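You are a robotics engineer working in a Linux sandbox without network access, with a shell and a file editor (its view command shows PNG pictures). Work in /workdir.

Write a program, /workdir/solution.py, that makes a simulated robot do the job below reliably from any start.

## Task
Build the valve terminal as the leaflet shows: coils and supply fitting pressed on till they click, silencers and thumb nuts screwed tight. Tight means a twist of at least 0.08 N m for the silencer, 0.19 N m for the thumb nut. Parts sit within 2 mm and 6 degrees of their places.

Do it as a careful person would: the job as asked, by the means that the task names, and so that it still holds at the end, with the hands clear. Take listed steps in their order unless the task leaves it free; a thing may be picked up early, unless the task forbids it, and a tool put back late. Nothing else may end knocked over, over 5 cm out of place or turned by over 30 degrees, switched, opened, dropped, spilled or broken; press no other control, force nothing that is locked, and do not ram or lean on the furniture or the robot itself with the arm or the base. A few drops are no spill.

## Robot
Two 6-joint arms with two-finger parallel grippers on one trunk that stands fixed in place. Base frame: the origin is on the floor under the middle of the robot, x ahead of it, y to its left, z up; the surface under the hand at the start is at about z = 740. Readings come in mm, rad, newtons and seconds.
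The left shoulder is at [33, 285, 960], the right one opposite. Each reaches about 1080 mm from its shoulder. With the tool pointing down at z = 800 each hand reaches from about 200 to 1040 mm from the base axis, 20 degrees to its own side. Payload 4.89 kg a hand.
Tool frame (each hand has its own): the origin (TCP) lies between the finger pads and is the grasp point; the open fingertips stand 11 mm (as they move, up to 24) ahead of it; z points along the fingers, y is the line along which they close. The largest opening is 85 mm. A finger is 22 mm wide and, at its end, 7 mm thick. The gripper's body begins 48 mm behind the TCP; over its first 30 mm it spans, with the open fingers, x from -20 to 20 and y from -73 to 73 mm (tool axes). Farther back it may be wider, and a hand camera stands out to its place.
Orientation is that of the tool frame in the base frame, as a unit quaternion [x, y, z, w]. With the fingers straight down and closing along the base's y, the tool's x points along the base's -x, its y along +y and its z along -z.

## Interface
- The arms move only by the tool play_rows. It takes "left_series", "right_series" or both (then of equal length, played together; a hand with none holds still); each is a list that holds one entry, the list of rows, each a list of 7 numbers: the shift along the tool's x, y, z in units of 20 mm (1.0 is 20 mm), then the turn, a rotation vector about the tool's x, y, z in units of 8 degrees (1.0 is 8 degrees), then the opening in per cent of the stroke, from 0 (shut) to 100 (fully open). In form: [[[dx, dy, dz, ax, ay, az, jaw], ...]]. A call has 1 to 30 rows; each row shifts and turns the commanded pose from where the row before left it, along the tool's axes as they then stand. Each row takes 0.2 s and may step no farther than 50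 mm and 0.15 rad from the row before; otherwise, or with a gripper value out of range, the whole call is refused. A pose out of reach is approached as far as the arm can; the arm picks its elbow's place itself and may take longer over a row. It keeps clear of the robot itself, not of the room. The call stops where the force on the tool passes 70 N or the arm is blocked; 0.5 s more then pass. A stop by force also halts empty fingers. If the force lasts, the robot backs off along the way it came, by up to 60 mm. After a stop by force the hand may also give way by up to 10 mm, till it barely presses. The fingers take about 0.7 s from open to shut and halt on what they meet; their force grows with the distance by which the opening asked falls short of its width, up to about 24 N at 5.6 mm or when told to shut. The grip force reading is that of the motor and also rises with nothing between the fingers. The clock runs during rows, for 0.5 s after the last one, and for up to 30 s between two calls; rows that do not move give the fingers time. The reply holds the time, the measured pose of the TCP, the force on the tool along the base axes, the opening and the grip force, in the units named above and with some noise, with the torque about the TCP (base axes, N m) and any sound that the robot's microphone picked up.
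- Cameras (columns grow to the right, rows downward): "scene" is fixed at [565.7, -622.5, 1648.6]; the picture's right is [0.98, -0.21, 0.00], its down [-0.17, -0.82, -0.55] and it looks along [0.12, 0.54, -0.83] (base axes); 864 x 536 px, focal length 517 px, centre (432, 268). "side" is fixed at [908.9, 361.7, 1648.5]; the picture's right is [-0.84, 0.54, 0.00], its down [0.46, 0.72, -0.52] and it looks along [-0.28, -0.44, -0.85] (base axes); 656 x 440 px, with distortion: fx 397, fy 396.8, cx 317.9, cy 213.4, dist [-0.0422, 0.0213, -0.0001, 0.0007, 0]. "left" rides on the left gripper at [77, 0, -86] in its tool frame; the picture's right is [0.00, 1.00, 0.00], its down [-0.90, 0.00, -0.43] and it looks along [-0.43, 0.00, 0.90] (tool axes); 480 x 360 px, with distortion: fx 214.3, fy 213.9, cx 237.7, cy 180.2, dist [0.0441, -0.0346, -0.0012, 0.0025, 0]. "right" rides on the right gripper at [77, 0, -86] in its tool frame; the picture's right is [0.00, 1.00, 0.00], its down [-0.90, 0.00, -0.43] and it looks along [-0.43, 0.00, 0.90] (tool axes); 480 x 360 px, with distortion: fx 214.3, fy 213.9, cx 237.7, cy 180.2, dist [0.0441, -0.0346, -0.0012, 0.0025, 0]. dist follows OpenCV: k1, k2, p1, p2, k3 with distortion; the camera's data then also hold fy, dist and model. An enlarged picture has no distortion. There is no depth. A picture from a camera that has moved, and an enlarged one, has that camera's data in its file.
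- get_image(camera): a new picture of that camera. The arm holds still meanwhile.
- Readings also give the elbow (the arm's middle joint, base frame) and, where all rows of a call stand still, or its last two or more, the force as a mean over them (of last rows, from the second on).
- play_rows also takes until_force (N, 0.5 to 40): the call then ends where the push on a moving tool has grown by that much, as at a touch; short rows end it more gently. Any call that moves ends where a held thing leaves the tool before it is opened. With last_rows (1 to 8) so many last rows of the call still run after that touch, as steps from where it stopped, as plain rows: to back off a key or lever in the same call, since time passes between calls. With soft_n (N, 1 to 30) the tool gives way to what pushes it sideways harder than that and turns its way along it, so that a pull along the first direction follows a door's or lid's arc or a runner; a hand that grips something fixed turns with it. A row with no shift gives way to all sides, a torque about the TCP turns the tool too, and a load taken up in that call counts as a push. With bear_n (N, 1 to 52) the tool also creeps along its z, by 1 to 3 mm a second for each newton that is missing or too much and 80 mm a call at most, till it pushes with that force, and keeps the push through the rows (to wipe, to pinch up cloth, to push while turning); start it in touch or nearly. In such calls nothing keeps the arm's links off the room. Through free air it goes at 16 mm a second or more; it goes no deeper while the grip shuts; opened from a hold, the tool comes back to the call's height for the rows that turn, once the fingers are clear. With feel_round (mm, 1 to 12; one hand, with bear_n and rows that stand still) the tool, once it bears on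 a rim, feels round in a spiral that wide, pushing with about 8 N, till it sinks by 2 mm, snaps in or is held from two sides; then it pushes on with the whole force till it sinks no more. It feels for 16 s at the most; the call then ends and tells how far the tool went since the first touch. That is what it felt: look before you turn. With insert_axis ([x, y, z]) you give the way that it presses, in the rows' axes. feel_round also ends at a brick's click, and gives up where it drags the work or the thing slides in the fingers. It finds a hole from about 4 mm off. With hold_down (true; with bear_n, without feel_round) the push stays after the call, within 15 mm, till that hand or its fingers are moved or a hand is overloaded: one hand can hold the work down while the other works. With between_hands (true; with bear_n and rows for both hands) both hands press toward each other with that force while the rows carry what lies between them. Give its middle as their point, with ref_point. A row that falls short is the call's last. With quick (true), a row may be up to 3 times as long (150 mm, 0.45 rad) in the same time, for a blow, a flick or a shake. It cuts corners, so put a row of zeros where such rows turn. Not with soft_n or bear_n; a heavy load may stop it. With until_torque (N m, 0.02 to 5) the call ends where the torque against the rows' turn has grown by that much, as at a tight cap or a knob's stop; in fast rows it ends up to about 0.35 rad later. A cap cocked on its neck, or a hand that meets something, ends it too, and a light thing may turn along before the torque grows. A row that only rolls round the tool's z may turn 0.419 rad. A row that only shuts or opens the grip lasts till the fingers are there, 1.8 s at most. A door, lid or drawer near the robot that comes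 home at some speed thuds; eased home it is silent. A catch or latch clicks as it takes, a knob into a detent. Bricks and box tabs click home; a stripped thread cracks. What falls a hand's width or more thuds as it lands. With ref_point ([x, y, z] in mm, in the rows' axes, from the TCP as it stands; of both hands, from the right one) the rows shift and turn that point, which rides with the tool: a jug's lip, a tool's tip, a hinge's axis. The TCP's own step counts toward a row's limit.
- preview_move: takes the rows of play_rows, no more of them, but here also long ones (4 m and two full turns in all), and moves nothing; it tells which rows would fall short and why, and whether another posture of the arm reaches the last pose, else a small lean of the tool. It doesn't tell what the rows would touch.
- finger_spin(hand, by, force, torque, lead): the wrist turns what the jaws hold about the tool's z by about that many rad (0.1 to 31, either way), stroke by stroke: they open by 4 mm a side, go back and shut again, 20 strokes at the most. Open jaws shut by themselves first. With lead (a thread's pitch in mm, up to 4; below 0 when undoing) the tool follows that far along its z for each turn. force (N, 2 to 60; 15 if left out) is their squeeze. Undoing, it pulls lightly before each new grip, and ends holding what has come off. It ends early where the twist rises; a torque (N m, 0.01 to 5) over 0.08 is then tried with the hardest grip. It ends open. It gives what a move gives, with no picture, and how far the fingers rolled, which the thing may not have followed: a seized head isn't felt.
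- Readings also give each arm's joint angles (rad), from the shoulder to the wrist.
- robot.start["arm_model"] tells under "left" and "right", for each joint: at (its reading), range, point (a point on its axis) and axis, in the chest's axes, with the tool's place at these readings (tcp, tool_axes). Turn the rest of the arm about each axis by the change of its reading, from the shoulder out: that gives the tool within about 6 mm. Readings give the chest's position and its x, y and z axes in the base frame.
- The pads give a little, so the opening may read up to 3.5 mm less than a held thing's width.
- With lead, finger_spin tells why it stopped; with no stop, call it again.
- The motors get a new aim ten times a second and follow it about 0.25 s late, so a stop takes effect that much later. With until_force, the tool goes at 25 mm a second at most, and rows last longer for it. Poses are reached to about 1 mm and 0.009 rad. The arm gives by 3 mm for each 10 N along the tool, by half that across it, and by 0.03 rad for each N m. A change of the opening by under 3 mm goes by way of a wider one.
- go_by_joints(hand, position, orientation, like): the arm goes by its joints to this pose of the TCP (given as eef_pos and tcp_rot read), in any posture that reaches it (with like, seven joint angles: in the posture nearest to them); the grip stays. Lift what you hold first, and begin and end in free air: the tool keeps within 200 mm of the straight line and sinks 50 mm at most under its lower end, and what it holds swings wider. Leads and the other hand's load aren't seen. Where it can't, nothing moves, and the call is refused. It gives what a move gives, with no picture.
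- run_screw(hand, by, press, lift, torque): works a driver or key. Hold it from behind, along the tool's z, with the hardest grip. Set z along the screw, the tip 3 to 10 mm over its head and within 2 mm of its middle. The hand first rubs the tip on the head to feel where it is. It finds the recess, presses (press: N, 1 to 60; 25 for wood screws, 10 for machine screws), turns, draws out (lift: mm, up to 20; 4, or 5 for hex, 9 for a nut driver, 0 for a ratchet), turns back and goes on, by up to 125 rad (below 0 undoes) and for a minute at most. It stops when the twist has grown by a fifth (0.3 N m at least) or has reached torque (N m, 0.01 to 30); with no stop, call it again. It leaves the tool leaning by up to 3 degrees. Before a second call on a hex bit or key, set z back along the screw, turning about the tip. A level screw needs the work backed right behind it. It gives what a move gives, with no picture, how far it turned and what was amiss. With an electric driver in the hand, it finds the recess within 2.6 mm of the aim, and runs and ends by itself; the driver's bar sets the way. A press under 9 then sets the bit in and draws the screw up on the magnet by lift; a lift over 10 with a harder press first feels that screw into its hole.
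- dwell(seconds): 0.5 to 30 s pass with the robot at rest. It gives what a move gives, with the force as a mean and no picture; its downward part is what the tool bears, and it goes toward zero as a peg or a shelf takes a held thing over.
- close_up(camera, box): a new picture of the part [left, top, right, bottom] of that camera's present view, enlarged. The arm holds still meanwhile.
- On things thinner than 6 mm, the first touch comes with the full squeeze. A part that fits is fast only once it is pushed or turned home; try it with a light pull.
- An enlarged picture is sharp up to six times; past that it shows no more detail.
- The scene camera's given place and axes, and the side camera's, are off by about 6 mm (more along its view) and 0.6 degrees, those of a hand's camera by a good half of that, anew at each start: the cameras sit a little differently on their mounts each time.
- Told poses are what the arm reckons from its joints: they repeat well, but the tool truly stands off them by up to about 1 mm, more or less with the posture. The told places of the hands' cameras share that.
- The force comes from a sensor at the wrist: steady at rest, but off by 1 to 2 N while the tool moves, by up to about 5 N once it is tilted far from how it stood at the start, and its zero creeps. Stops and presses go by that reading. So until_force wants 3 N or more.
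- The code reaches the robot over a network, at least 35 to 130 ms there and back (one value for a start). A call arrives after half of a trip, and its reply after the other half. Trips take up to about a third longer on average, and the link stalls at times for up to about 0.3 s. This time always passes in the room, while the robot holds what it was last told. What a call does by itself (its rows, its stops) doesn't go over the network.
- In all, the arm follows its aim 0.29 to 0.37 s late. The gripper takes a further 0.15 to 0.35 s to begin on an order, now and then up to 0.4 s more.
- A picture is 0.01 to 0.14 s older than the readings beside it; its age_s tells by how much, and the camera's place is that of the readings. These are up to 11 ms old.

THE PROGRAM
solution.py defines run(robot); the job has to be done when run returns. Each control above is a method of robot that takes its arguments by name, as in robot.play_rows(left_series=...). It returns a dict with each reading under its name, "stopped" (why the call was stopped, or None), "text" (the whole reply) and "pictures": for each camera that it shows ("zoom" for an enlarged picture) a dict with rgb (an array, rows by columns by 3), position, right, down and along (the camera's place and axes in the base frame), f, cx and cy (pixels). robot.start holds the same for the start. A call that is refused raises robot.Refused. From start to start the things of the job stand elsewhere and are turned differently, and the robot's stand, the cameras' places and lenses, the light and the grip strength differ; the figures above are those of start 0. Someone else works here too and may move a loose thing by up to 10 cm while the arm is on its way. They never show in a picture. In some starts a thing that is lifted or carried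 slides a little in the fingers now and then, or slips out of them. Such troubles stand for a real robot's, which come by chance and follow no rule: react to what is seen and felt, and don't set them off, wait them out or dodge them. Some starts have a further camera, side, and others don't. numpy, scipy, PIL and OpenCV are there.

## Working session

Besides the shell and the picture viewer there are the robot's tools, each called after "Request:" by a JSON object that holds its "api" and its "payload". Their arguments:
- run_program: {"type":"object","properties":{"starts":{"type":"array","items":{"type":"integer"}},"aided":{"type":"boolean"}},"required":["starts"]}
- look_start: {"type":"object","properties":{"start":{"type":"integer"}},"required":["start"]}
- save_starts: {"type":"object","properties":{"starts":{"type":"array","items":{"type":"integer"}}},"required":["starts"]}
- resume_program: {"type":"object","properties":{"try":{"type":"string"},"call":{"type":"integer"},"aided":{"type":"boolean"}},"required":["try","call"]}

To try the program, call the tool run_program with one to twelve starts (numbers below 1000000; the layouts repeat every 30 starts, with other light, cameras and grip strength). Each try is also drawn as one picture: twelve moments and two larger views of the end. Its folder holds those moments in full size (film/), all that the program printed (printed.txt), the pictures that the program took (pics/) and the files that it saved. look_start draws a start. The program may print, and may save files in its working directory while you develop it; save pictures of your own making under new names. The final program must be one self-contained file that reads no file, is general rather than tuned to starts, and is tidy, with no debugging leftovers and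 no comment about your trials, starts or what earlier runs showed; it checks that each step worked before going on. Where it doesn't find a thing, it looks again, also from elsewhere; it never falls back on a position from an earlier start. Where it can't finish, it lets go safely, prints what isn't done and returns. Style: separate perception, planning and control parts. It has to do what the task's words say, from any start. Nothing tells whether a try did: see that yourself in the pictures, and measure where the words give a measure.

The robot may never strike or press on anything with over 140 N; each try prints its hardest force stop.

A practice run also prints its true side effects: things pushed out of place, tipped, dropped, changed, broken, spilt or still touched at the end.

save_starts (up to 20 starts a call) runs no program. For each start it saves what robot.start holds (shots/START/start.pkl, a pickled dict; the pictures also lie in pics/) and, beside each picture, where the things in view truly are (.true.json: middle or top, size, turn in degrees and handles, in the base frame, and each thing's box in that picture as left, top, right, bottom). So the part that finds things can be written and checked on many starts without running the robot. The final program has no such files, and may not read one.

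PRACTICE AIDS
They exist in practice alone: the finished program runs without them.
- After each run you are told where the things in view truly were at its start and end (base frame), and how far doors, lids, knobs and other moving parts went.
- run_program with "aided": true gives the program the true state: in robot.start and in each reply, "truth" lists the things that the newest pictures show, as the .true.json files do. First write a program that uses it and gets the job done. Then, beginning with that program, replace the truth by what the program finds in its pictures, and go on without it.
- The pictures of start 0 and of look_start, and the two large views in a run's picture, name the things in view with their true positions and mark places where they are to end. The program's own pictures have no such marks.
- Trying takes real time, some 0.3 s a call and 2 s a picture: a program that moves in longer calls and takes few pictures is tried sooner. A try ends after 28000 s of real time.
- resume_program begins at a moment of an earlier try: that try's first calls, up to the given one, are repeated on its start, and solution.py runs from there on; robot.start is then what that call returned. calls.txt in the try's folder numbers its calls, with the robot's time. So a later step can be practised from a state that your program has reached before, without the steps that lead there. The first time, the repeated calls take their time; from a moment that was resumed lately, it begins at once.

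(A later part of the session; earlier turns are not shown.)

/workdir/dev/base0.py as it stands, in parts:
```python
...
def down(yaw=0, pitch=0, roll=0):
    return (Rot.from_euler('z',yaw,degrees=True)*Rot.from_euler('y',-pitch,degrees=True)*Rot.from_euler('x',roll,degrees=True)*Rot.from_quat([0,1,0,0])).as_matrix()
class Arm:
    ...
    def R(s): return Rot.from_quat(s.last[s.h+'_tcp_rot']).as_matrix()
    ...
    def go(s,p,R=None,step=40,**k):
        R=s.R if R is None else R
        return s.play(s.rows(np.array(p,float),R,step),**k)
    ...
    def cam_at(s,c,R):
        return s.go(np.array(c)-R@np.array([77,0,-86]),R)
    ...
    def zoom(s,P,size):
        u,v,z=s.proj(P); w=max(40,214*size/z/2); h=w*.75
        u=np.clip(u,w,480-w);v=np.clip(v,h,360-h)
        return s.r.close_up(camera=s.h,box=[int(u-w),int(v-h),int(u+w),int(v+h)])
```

Request:
{"api": "run_program", "payload": {"starts": [0], "aided": true}}

```text
start 0: the program ran to its end; ended at 8 s after 20 calls; force stops 0; side effects: none; picture: runs/003_start0/film.png
truly, at the start (base frame, mm): seal plate middle [706.0, 272.0, 742.0], turned -99.0 degrees; blue valve middle [820.0, -70.0, 760.0], turned -10.0 degrees; seal plate middle [590.0, 195.0, 753.0], turned -86.0 degrees; red valve middle [645.0, -60.0, 760.0], turned 27.0 degrees; seal plate middle [642.0, 145.0, 748.0], turned -92.0 degrees; gold valve middle [744.0, 151.0, 760.0], turned -26.0 degrees; seal plate middle [599.0, 62.0, 742.0], turned -91.0 degrees; blue valve middle [903.0, 213.0, 760.0], turned -118.0 degrees; clamp bar middle [576.0, -86.0, 754.0], turned -87.0 degrees; solenoid coil middle [744.0, -366.0, 754.0], turned -59.0 degrees; solenoid coil middle [706.0, -316.0, 754.0], turned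 97.0 degrees; solenoid coil middle [815.0, -238.0, 754.0], turned -156.0 degrees; solenoid coil middle [626.0, -169.0, 754.0], turned -150.0 degrees; silencer middle [680.0, -469.0, 761.0], turned 16.0 degrees; thumb nut middle [691.0, -390.0, 747.0], turned 52.0 degrees; silencer middle [536.0, -184.0, 761.0], turned -70.0 degrees
truly, at the end (base frame, mm): seal plate middle [706.0, 272.0, 742.0], turned -99.0 degrees; blue valve middle [820.0, -70.0, 760.0], turned -10.0 degrees; seal plate middle [590.0, 195.0, 753.0], turned -86.0 degrees; red valve middle [645.0, -60.0, 760.0], turned 27.0 degrees; seal plate middle [642.0, 145.0, 748.0], turned -92.0 degrees; gold valve middle [744.0, 151.0, 760.0], turned -26.0 degrees; seal plate middle [599.0, 62.0, 742.0], turned -91.0 degrees; blue valve middle [903.0, 213.0, 760.0], turned -118.0 degrees; clamp bar middle [576.0, -86.0, 754.0], turned -87.0 degrees; solenoid coil middle [744.0, -366.0, 754.0], turned -59.0 degrees; solenoid coil middle [706.0, -316.0, 754.0], turned 97.0 degrees; solenoid coil middle [815.0, -238.0, 754.0], turned -156.0 degrees; solenoid coil middle [626.0, -169.0, 754.0], turned -150.0 degrees; silencer middle [680.0, -469.0, 761.0], turned 16.0 degrees; thumb nut middle [691.0, -390.0, 747.0], turned 52.0 degrees; silencer middle [536.0, -184.0, 761.0], turned -70.0 degrees
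 'f': 853.2, 'cx': 231.4, 'cy': 120.1, 'age_s': 0.018, 'rgb': (358, 480, 3)} 6.861759662628174
time: 7.3
left_eef_pos: [499.7, 450.0, 1049.9]
left_tcp_rot: [0.001, 1.0, -0.001, 0.0]
left_wrist_force: [-0.6, -0.6, -0.4]
left_torque: [0.1, -0.07, -0.01]
left_gripper_width: 85.1
left_grasp_force: 0.1
left_joint angles: [-0.377, -0.145, 0.0, 1.944, 1.798, 1.569, -0.379]
left_elbow: [5.2, 391.0, 1380.1]
right_eef_pos: [756.8, -99.8, 913.6]
right_tcp_rot: [0.0, 1.0, 0.002, -0.001]
right_wrist_force: [-0.2, 0.9, 0.2]
right_torque: [-0.11, -0.02, 0.02]
right_gripper_width: 85.1
right_grasp_force: 0.2
right_joint angles: [0.255, 0.728, 0.0, 1.161, 1.887, 1.567, 0.255]
right_elbow: [332.1, -342.1, 1277.9]
right joints allow a turn about the tool's z of: [2.793, -3.316]
chest position: [-0.1, -0.1, 960.1]
chest axes: [[1.0, 0.0, 0.0001], [0.0, 1.0, 0.0001], [-0.0001, -0.0001, 1.0]]
{'position': array([679.8, -99.5, 999.7]), 'right': array([0.0012, 1.    , 0.0024]), 'down': array([ 0.9035, -0.0022,  0.4285]), 'along': array([ 0.4285,  0.0016, -0.9036]), 'f': 191.0, 'cx': 242.5, 'cy': 176.9, 'age_s': 0.019, 'rgb': (358, 480, 3)} 8.968948125839233
{'position': array([679.8, -99.5, 999.8]), 'right': array([0.0013, 1.    , 0.0023]), 'down': array([ 0.9035, -0.0022,  0.4285]), 'along': array([ 0.4285,  0.0015, -0.9036]), 'f': 196.4, 'cx': 241.8, 'cy': 198.6, 'age_s': 0.029, 'rgb': (358, 480, 3)} 9.559053421020508
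{'position': array([679.9, -99.5, 999.7]), 'right': array([0.0013, 1.    , 0.0022]), 'down': array([ 0.9035, -0.0021,  0.4285]), 'along': array([ 0.4285,  0.0014, -0.9036]), 'f': 771.1, 'cx': 553.3, 'cy': 286.9, 'age_s': 0.04, 'rgb': (358, 480, 3)} 10.085021018981934
{'position': array([679.9, -99.5, 999.8]), 'right': array([0.0013, 1.    , 0.0021]), 'down': array([ 0.9034, -0.0021,  0.4286]), 'along': array([ 0.4286,  0.0013, -0.9035]), 'f': 2559.7, 'cx': 450.9, 'cy': 360.6, 'age_s': 0.027, 'rgb': (358, 480, 3)} 10.757749080657959
{'position': array([679.9, -99.4, 999.8]), 'right': array([0.0012, 1.    , 0.0021]), 'down': array([ 0.9034, -0.002 ,  0.4286]), 'along': array([ 0.4286,  0.0013, -0.9035]), 'f': 387.0, 'cx': 253.8, 'cy': 232.5, 'age_s': 0.047, 'rgb': (358, 480, 3)} 11.38145899772644
{'position': array([ 565.7, -622.5, 1648.6]), 'right': array([ 0.9779, -0.2089,  0.    ]), 'down': array([-0.1744, -0.8163, -0.5507]), 'along': array([ 0.115 ,  0.5385, -0.8347]), 'f': 955.9, 'cx': 84.5, 'cy': 329.0, 'age_s': 0.067, 'rgb': (536, 864, 3)} 14.253135442733765
```

```bash
cd /workdir; ls runs/003_start0 runs/003_start0/*/; cat runs/003_start0/calls.txt | cut -c1-200; head -c 7000 runs/003_start0/printed.txt
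```

```text
runs/003_start0:
calls.txt
film
film.png
pics
printed.txt
solution.py

runs/003_start0/film/:
00_0s.png
01_0s.png
02_0s.png
03_5s.png
04_5s.png
05_5s.png
06_5s.png
07_5s.png
08_5s.png
09_8s.png
10_8s.png
11_8s.png

runs/003_start0/pics/:
000_left.json
000_left.png
000_right.json
000_right.png
000_scene.json
000_scene.png
000_side.json
000_side.png
004_right.json
004_right.png
005_zoom.json
005_zoom.png
006_zoom.json
006_zoom.png
007_zoom.json
007_zoom.png
008_zoom.json
008_zoom.png
009_zoom.json
009_zoom.png
010_zoom.json
010_zoom.png
012_right.json
012_right.png
013_zoom.json
013_zoom.png
014_zoom.json
014_zoom.png
015_zoom.json
015_zoom.png
016_zoom.json
016_zoom.png
017_zoom.json
017_zoom.png
018_zoom.json
018_zoom.png
019_zoom.json
019_zoom.png
020_zoom.json
020_zoom.png
021_zoom.json
021_zoom.png
1 2.1 s play_rows
2 5.0 s play_rows
3 5.2 s get_image
4 5.2 s close_up
5 5.4 s close_up
6 5.5 s close_up
7 5.6 s close_up
8 5.7 s close_up
9 5.8 s close_up
10 7.3 s play_rows
11 7.4 s get_image
12 7.5 s close_up
13 7.6 s close_up
14 7.7 s close_up
15 7.8 s close_up
16 8.0 s close_up
17 8.1 s close_up
18 8.2 s close_up
19 8.3 s close_up
20 8.4 s close_up
/workdir/runs/003_start0 ['.link', 'solution.py', 'printed.txt', 'pics']
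time: 2.1
left_eef_pos: [499.7, 450.1, 1049.9]
left_tcp_rot: [0.001, 1.0, -0.003, 0.0]
left_wrist_force: [-0.3, -0.6, -0.5]
left_torque: [0.1, -0.04, 0.0]
left_gripper_width: 85.1
left_grasp_force: 0.0
left_joint angles: [-0.38, -0.147, 0.0, 1.944, 1.796, 1.566, -0.38]
left_elbow: [5.2, 391.0, 1380.1]
right_eef_pos: [496.1, -260.6, 1117.7]
right_tcp_rot: [0.0, 1.0, 0.001, 0.001]
right_wrist_force: [0.1, 0.1, -0.1]
right_torque: [-0.02, 0.02, -0.01]
right_gripper_width: 85.1
right_grasp_force: 0.1
right_joint angles: [0.058, -0.112, 0.0, 1.74, 1.63, 1.569, 0.058]
right_elbow: [11.9, -415.9, 1381.9]
left joints allow a turn about the tool's z of: [2.618, -3.316]
chest position: [-0.0, 0.0, 960.1]
chest axes: [[1.0, 0.0001, 0.0], [-0.0001, 1.0, 0.0], [0.0, 0.0, 1.0]] ['stopped', 'text', 'time', 'left_eef_pos', 'left_tcp_rot', 'left_wrist_force', 'left_torque', 'left_gripper_width', 'left_grasp_force', 'left_joint angles', 'left_elbow', 'right_eef_pos', 'right_tcp_rot', 'right_wrist_force', 'right_torque', 'right_gripper_width', 'right_grasp_force', 'right_joint angles', 'right_elbow', "left joints allow a turn about the tool's z of", 'chest position', 'chest axes', 'truth', 'pictures'] [] 1.0401463508605957
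time: 5.0
left_eef_pos: [499.8, 450.3, 1049.7]
left_tcp_rot: [0.0, 1.0, -0.001, 0.0]
left_wrist_force: [-0.2, -0.1, 0.0]
left_torque: [0.03, -0.03, -0.01]
left_gripper_width: 85.1
left_grasp_force: 0.1
left_joint angles: [-0.379, -0.147, 0.0, 1.944, 1.798, 1.571, -0.379]
left_elbow: [5.2, 391.0, 1380.1]
right_eef_pos: [796.6, -59.3, 1027.1]
right_tcp_rot: [-0.001, 0.991, -0.001, 0.13]
right_wrist_force: [-1.3, -0.6, 0.8]
right_torque: [0.09, -0.15, 0.05]
right_gripper_width: 85.1
right_grasp_force: 0.0
right_joint angles: [0.316, 0.681, 0.0, 1.028, 1.958, 1.653, 0.304]
right_elbow: [311.9, -329.9, 1290.0]
right joints allow a turn about the tool's z of: [2.618, -3.316]
chest position: [-0.0, 0.0, 960.1]
chest axes: [[1.0, 0.0001, 0.0], [-0.0001, 1.0, 0.0], [0.0, 0.0, 1.0]] 2.5926475524902344
taken 3.7285659313201904
2.00 times; it has an f, cx and cy of its own {'position': array([ 699.5,  -59. , 1090.1]), 'right': array([ 0.    ,  1.    , -0.0027]), 'down': array([0.7596, 0.0018, 0.6504]), 'along': array([ 0.6504, -0.0021, -0.7596]), 'f': 428.7, 'cx': 236.4, 'cy': 179.2, 'age_s': 0.02, 'rgb': (358, 480, 3)} 4.2895426750183105
3.99 times; it has an f, cx and cy of its own {'position': array([ 699.5,  -59. , 1090.2]), 'right': array([ 1.0e-04,  1.0e+00, -2.5e-03]), 'down': array([0.7595, 0.0016, 0.6505]), 'along': array([ 0.6505, -0.0021, -0.7595]), 'f': 855.0, 'cx': 468.7, 'cy': 279.1, 'age_s': 0.03, 'rgb': (358, 480, 3)} 4.842156410217285
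3.99 times; it has an f, cx and cy of its own {'position': array([ 699.5,  -59. , 1090.3]), 'right': array([ 3.0e-04,  1.0e+00, -2.5e-03]), 'down': array([0.7595, 0.0015, 0.6505]), 'along': array([ 0.6505, -0.0021, -0.7595]), 'f': 855.0, 'cx': -5.0, 'cy': 279.1, 'age_s': 0.041, 'rgb': (358, 480, 3)} 5.315021276473999
3.99 times; it has an f, cx and cy of its own {'position': array([ 699.5,  -58.9, 1090.2]), 'right': array([ 2.0e-04,  1.0e+00, -2.6e-03]), 'down': array([0.7596, 0.0015, 0.6503]), 'along': array([ 0.6503, -0.0022, -0.7596]), 'f': 856.0, 'cx': 468.9, 'cy': 0.7, 'age_s': 0.041, 'rgb': (358, 480, 3)} 5.849116802215576
3.99 times; it has an f, cx and cy of its own {'position': array([ 699.5,  -58.9, 1090.1]), 'right': array([ 2.0e-04,  1.0e+00, -2.6e-03]), 'down': array([0.7597, 0.0016, 0.6503]), 'along': array([ 0.6503, -0.0022, -0.7597]), 'f': 856.0, 'cx': -5.2, 'cy': 0.7, 'age_s': 0.018, 'rgb': (358, 480, 3)} 6.381699800491333
3.98 times; it has an f, cx and cy of its own {'position': array([ 699.5,  -58.9, 1090.1]), 'right': array([ 2.0e-04,  1.0e+00, -2.7e-03]), 'down': array([0.7597, 0.0016, 0.6502]), 'along': array([ 0.6502, -0.0022, -0.7597]), 'f': 853.2, 'cx': 231.4, 'cy': 120.1, 'age_s': 0.018, 'rgb': (358, 480, 3)} 6.861759662628174
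time: 7.3
left_eef_pos: [499.7, 450.0, 1049.9]
left_tcp_rot: [0.001, 1.0, -0.001, 0.0]
left_wrist_force: [-0.6, -0.6, -0.4]
left_torque: [0.1, -0.07, -0.01]
left_gripper_width: 85.1
left_grasp_force: 0.1
left_joint angles: [-0.377, -0.145, 0.0, 1.944, 1.798, 1.569, -0.379]
left_elbow: [5.2, 391.0, 1380.1]
right_eef_pos: [756.8, -99.8, 913.6]
right_tcp_rot: [0.0, 1.0, 0.002, -0.001]
right_wrist_force: [-0.2, 0.9, 0.2]
right_torque: [-0.11, -0.02, 0.02]
right_gripper_width: 85.1
right_grasp_force: 0.2
right_joint angles: [0.255, 0.728, 0.0, 1.161, 1.887, 1.567, 0.255]
right_elbow: [332.1, -342.1, 1277.9]
right joints allow a turn about the tool's z of: [2.793, -3.316]
chest position: [-0.1, -0.1, 960.1]
chest axes: [[1.0, 0.0, 0.0001], [0.0, 1.0, 0.0001], [-0.0001, -0.0001, 1.0]]
{'position': array([679.8, -99.5, 999.7]), 'right': array([0.0012, 1.    , 0.0024]), 'down': array([ 0.9035, -0.0022,  0.4285]), 'along': array([ 0.4285,  0.0016, -0.9036]), 'f': 191.0, 'cx': 242.5, 'cy': 176.9, 'age_s': 0.019, 'rgb': (358, 480, 3)} 8.968948125839233
{'position': array([679.8, -99.5, 999.8]), 'right': array([0.0013, 1.    , 0.0023]), 'down': array([ 0.9035, -0.0022,  0.4285]), 'along': array([ 0.4285,  0.0015, -0.9036]), 'f': 196.4, 'cx': 241.8, 'cy': 198.6, 'age_s': 0.029, 'rgb': (358, 480, 3)} 9.559053421020508
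{'position': array([679.9, -99.5, 999.7]), 'right': array([0.0013, 1.    , 0.0022]), 'down': array([ 0.9035, -0.0021,  0.4285]), 'along': array([ 0.4285,  0.0014, -0.9036]), 'f': 771.1, 'cx': 553.3, 'cy': 286.9, 'age_s': 0.04, 'rgb': (358, 480, 3)} 10.085021018981934
{'position': array([679.9, -99.5, 999.8]), 'right': array([0.0013, 1.    , 0.0021]), 'down': array([ 0.9034, -0.0021,  0.4286]), 'along': array([ 0.4286,  0.0013, -0.9035]), 'f': 2559.7, 'cx': 450.9, 'cy': 360.6, 'age_s': 0.027, 'rgb': (358, 480, 3)} 10.757749080657959
{'position': array([679.9, -99.4, 999.8]), 'right': array([0.0012, 1.    , 0.0021]), 'down': array([ 0.9034, -0.002 ,  0.4286]), 'along': array([ 0.4286,  0.0013, -0.9035]), 'f': 387.0, 'cx': 253.8, 'cy': 232.5, 'age_s': 0.047, 'rgb': (358, 480, 3)} 11.38145899772644
{'position': array([ 565.7, -622.5, 1648.6]), 'right': array([ 0.9779, -0.2089,  0.    ]), 'down': array([-0.1744, -0.8163, -0.5507]), 'along': array([ 0.115 ,  0.5385, -0.8347]), 'f': 955.9, 'cx': 84.5, 'cy': 329.0, 'age_s': 0.067, 'rgb': (536, 864, 3)} 14.253135442733765
```

```bash
cd /workdir; cat > dev/mont.py <<'E'
import sys,cv2,numpy as np,glob
# mont.py out cols scale files...
out,cols,sc=sys.argv[1],int(sys.argv[2]),float(sys.argv[3])
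ims=[]
for f in sys.argv[4:]:
    im=cv2.imread(f)
    if not ims: H,W=int(im.shape[0]*sc),int(im.shape[1]*sc)
    im=cv2.resize(im,(W,H),interpolation=cv2.INTER_CUBIC if sc>1 else cv2.INTER_AREA)
    cv2.putText(im,f.split('/')[-1][:-4],(4,14),0,.45,(0,0,255),1)
    ims.append(im)
while len(ims)%cols: ims.append(ims[0]*0)
cv2.imwrite(out,np.vstack([np.hstack(ims[i:i+cols]) for i in range(0,len(ims),cols)]),[cv2.IMWRITE_JPEG_QUALITY,92])
E
p=runs/003_start0/pics; python3 dev/mont.py v/a.jpg 3 1.2 $p/004*.png $p/005*.png $p/006*.png $p/007*.png $p/008*.png $p/009*.png $p/012*.png $p/013*.png $p/016*.png $p/018*.png $p/019*.png $p/020*.png
```

```text
(no output)
```

View /workdir/v/a.jpg

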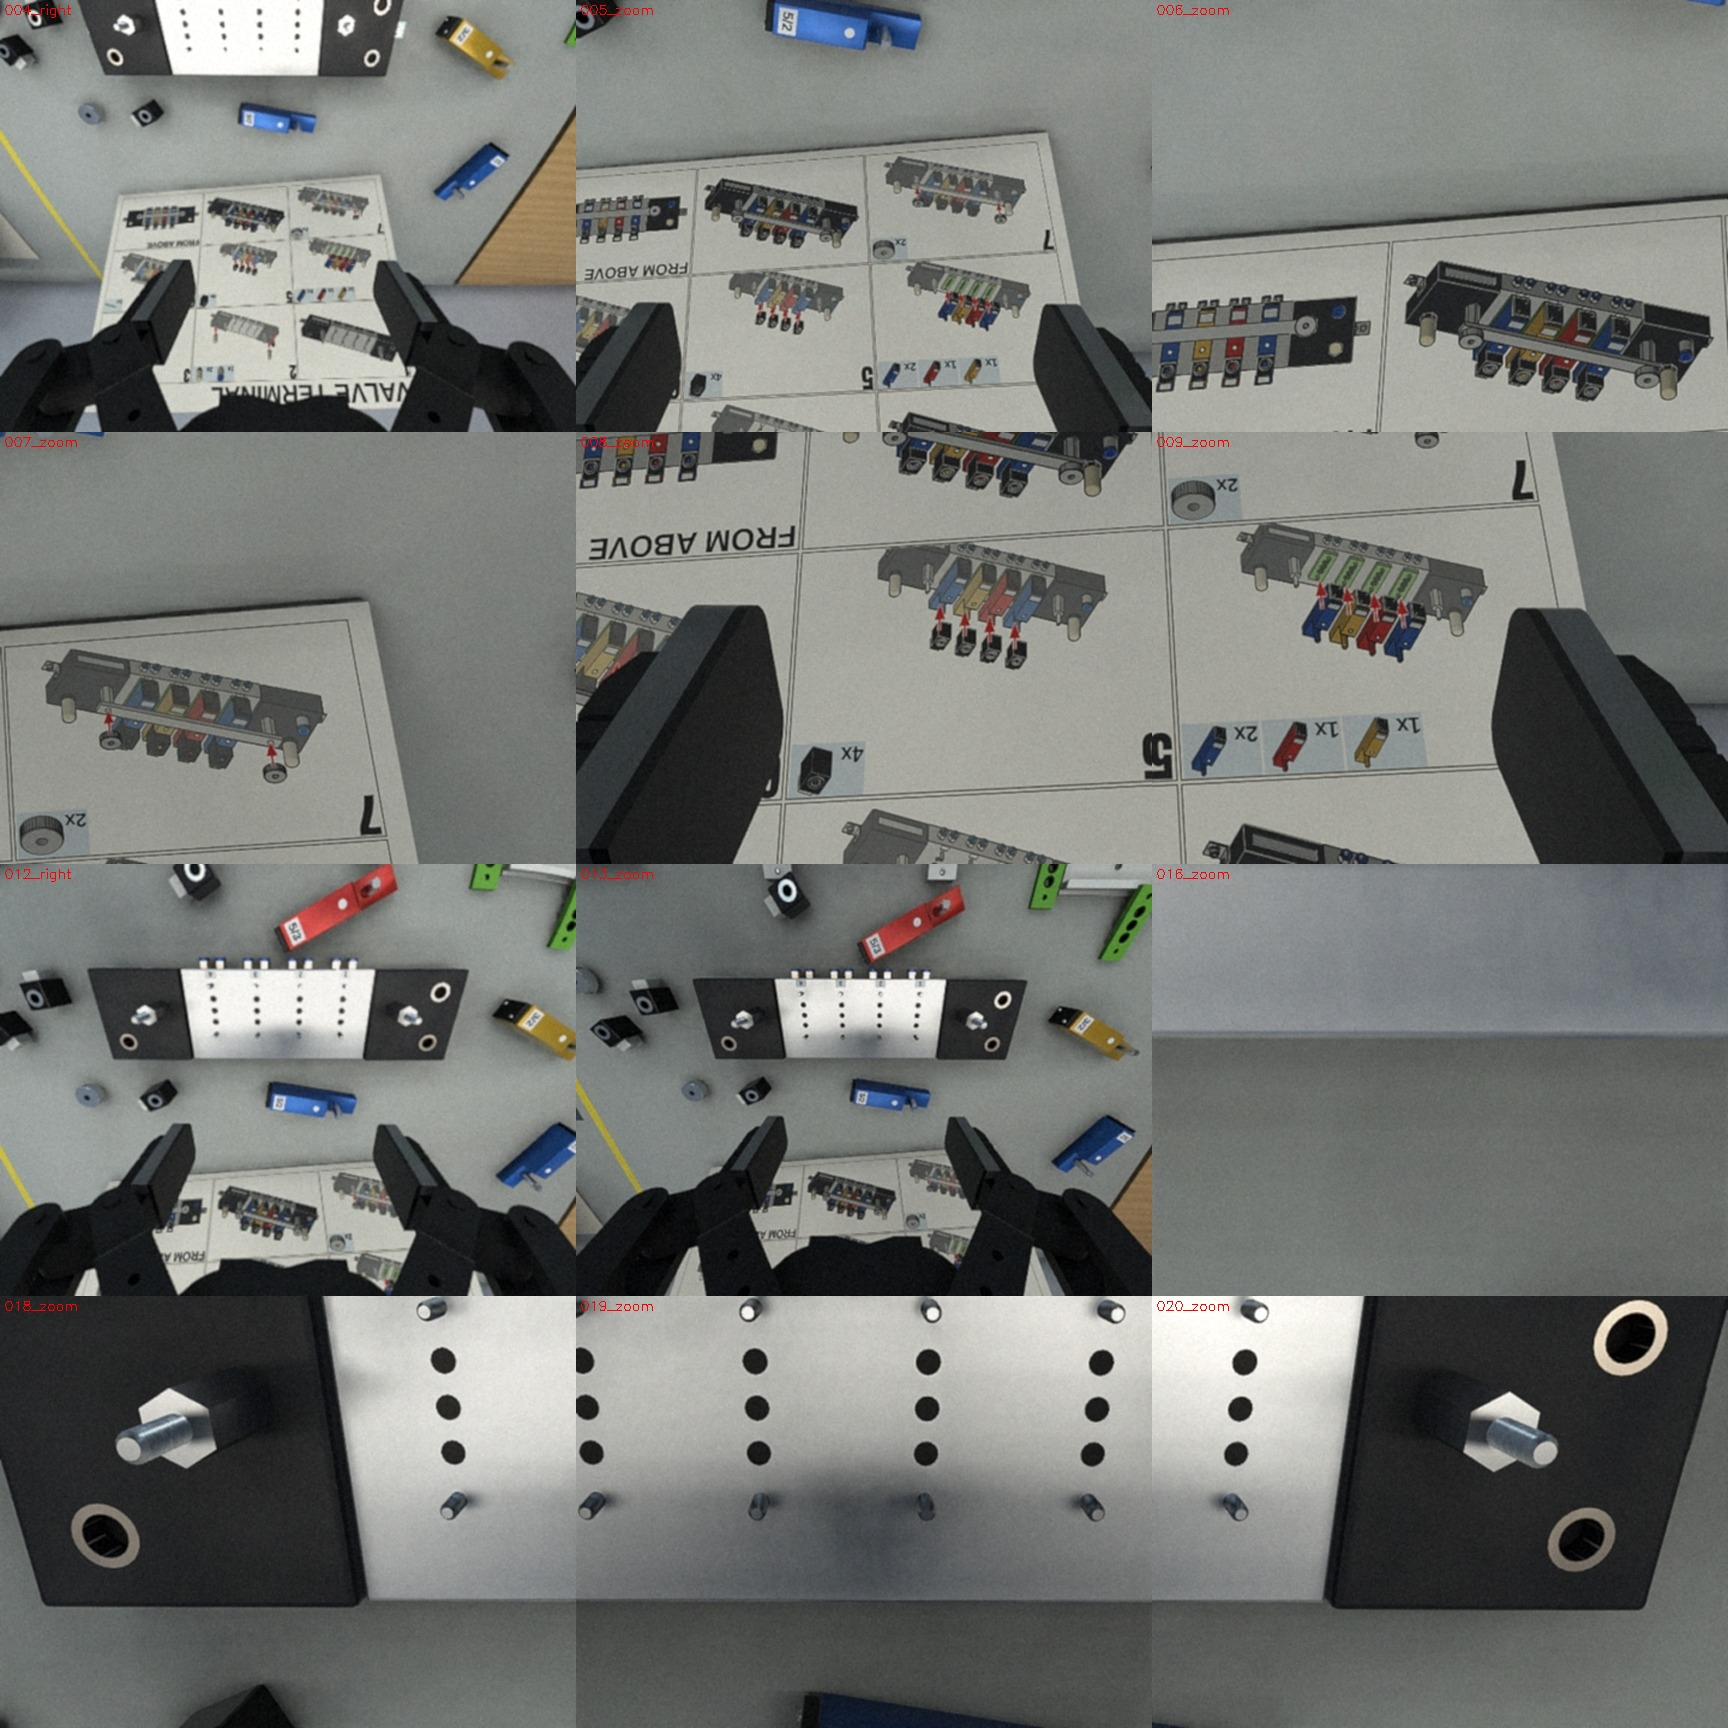

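```bash
cd /workdir; cat > dev/geo.py <<'E'
import json,cv2,numpy as np
class Pic:
    def __init__(s,f):
        f=f[:-4] if f.endswith('.png') else f
        j=json.load(open(f+'.json')); s.j=j
        s.bgr=cv2.imread(f+'.png'); s.C=np.array(j['position']); s.R=np.array([j['right'],j['down'],j['along']])
        u,_,vt=np.linalg.svd(s.R); s.R=u@vt
        s.K=np.array([[j['f'],0,j['cx']],[0,j.get('fy',j['f']),j['cy']],[0,0,1]]); s.d=np.array(j.get('dist',[0]*5),float)
    def ray(s,u,v):
        x=cv2.undistortPoints(np.array([[[u,v]]],float),s.K,s.d)[0,0]; r=s.R.T@np.array([*x,1]); return r/np.linalg.norm(r)
    def at(s,u,v,z):
        r=s.ray(u,v); return s.C+r*(z-s.C[2])/r[2]
    def proj(s,P):
        P=np.array(P,float); q=(P.reshape(-1,3)-s.C)@s.R.T
        x=q[:,0]/q[:,2];y=q[:,1]/q[:,2];r2=x*x+y*y;k1,k2,p1,p2,_=s.d
        g=1+k1*r2+k2*r2*r2
        return np.stack([(x*g+2*p1*x*y+p2*(r2+2*x*x))*s.K[0,0]+s.K[0,2],(y*g+p1*(r2+2*y*y)+2*p2*x*y)*s.K[1,1]+s.K[1,2]],-1).reshape(P.shape[:-1]+(2,))
def tri(obs):
    A=np.zeros((3,3));b=np.zeros(3)
    for p,u,v in obs:
        r=p.ray(u,v);M=np.eye(3)-np.outer(r,r);A+=M;b+=M@p.C
    return np.linalg.solve(A,b)
E
python3 -c "
import sys;sys.path.insert(0,'dev')
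from geo import *
a=Pic('runs/003_start0/pics/000_scene');b=Pic('runs/003_start0/pics/000_side');c=Pic('runs/003_start0/pics/004_right');d=Pic('runs/003_start0/pics/012_right')
print(tri([(a,600,97),(b,186,391)]),tri([(a,734,273),(b,67,185)]),a.at(510,203,740),a.at(598,368,740),c.at(120/1.2,194/1.2,740),c.at(384/1.2,175/1.2,740))
for u,v in [(90,970),(467,970),(444,1058),(114,1058)]: print(d.at(u/1.2,(v-864)/1.2,770))
"
```

```text
[1062.47829029  164.37411778  956.08071984] [1089.99184353 -307.13054931 1000.52723571] [903.28789441 101.05891341 740.        ] [ 947.19611437 -319.71446682  740.        ] [ 951.5702703  -334.43641798  740.        ] [914.04532467  94.20162934 740.        ]
[ 689.30056772 -257.90537012  770.        ]
[690.30330322  47.99743792 770.        ]
[766.15271299  49.61355231 770.        ]
[ 765.3790085  -260.04569197  770.        ]
```

```bash
cd /workdir; cat dev/base0.py > solution.py; cat >> solution.py <<'E'
def look(A,P,yaw,pitch,dist,off=10):
    R=down(yaw,pitch)
    a=np.radians(25.5-off); d=R@np.array([-np.sin(a),0,np.cos(a)])
    A.cam_at(np.array(P)-d*dist,R); A.last=A.r.dwell(seconds=1.0)
def run(robot):
    L=Arm(robot,'left');R=Arm(robot,'right')
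    L.go([500,450,1050])
    # leaflet
    BL=np.array([910,97,742.]);BR=np.array([950,-328,742.]);up=np.array([150,16,235.])
    R.cam_at([760,-130,1080],down(0,35))
    for i in (2,1,0):
        for j in range(3):
            R.zoom(BL+(BR-BL)*(j+.5)/3+up*(i+.55)/3.4,165)
    # manifold
    for y in (15,-105,-225):
        for yaw,pitch,off in ((0,0,20),(0,20,0),(80,15,0),(-80,15,0)):
            P=[728,y,780]
            look(R,P,yaw,pitch,210,off); R.zoom(P,150 if y!=-105 else 190)
    R.go([650,-250,950],down())
    for P,sz in (([706,-316,754],60),([680,-469,761],70),([691,-390,747],60),([520,-25,752],70)):
        for yaw,pitch,off in ((0,0,25),(0,35,0),(90,35,0)):
            look(R,P,yaw,pitch,185 if pitch==0 else 200,off); R.zoom(P,sz)
        R.go(R.p+[0,0,80],down())
    R.go([500,-400,1050],down())
    for P,sz in (([744,151,760],130),([706,272,742],80),([590,195,753],100),([570,10,754],70)):
        for yaw,pitch,off in ((0,0,25),(-26,35,0),(64,35,0),(-116,35,0)):
            look(L,P,yaw,pitch,185 if pitch==0 else 230,off); L.zoom(P,sz)
            L.go(L.p+[0,0,60],down(yaw*.5))
E
```

```text
(no output)
```

Request:
{"api": "run_program", "payload": {"starts": [0], "aided": true}}

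```text
start 0: the program ran to its end; ended at 236 s after 153 calls; force stops 0; side effects: none; picture: runs/004_start0/film.png
truly, at the start (base frame, mm): seal plate middle [706.0, 272.0, 742.0], turned -99.0 degrees; blue valve middle [820.0, -70.0, 760.0], turned -10.0 degrees; seal plate middle [590.0, 195.0, 753.0], turned -86.0 degrees; red valve middle [645.0, -60.0, 760.0], turned 27.0 degrees; seal plate middle [642.0, 145.0, 748.0], turned -92.0 degrees; gold valve middle [744.0, 151.0, 760.0], turned -26.0 degrees; seal plate middle [599.0, 62.0, 742.0], turned -91.0 degrees; blue valve middle [903.0, 213.0, 760.0], turned -118.0 degrees; clamp bar middle [576.0, -86.0, 754.0], turned -87.0 degrees; solenoid coil middle [744.0, -366.0, 754.0], turned -59.0 degrees; solenoid coil middle [706.0, -316.0, 754.0], turned 97.0 degrees; solenoid coil middle [815.0, -238.0, 754.0], turned -156.0 degrees; solenoid coil middle [626.0, -169.0, 754.0], turned -150.0 degrees; silencer middle [680.0, -469.0, 761.0], turned 16.0 degrees; thumb nut middle [691.0, -390.0, 747.0], turned 52.0 degrees; silencer middle [536.0, -184.0, 761.0], turned -70.0 degrees
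truly, at the end (base frame, mm): seal plate middle [706.0, 272.0, 742.0], turned -99.0 degrees; blue valve middle [820.0, -70.0, 760.0], turned -10.0 degrees; seal plate middle [590.0, 195.0, 753.0], turned -86.0 degrees; red valve middle [645.0, -60.0, 760.0], turned 27.0 degrees; seal plate middle [642.0, 145.0, 748.0], turned -92.0 degrees; gold valve middle [744.0, 151.0, 760.0], turned -26.0 degrees; seal plate middle [599.0, 62.0, 742.0], turned -91.0 degrees; blue valve middle [903.0, 213.0, 760.0], turned -118.0 degrees; clamp bar middle [576.0, -86.0, 754.0], turned -87.0 degrees; solenoid coil middle [744.0, -366.0, 754.0], turned -59.0 degrees; solenoid coil middle [706.0, -316.0, 754.0], turned 97.0 degrees; solenoid coil middle [815.0, -238.0, 754.0], turned -156.0 degrees; solenoid coil middle [626.0, -169.0, 754.0], turned -150.0 degrees; silencer middle [680.0, -469.0, 761.0], turned 16.0 degrees; thumb nut middle [691.0, -390.0, 747.0], turned 52.0 degrees; silencer middle [536.0, -184.0, 761.0], turned -70.0 degrees
```

```bash
cd /workdir; cat runs/004_start0/printed.txt; p=runs/004_start0/pics; f=($(ls $p/*zoom.png)); echo ${#f[@]}; python3 dev/mont.py v/a.jpg 3 1.2 ${f[@]:0:9}; python3 -c "
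import cv2,numpy as np,glob
f=sorted(glob.glob('$p/*zoom.png'))[:9]
im=[cv2.resize(cv2.imread(x)[::-1,::-1],None,fx=1.2,fy=1.2,interpolation=cv2.INTER_CUBIC) for x in f]
cv2.imwrite('v/a.jpg',np.vstack([np.hstack(im[i:i+3]) for i in (0,3,6)]))
"; python3 dev/mont.py v/b.jpg 4 1 ${f[@]:9:12}; python3 dev/mont.py v/c.jpg 3 1 ${f[@]:21:12}; python3 dev/mont.py v/d.jpg 4 1 ${f[@]:33:16}
```

```text
49
```

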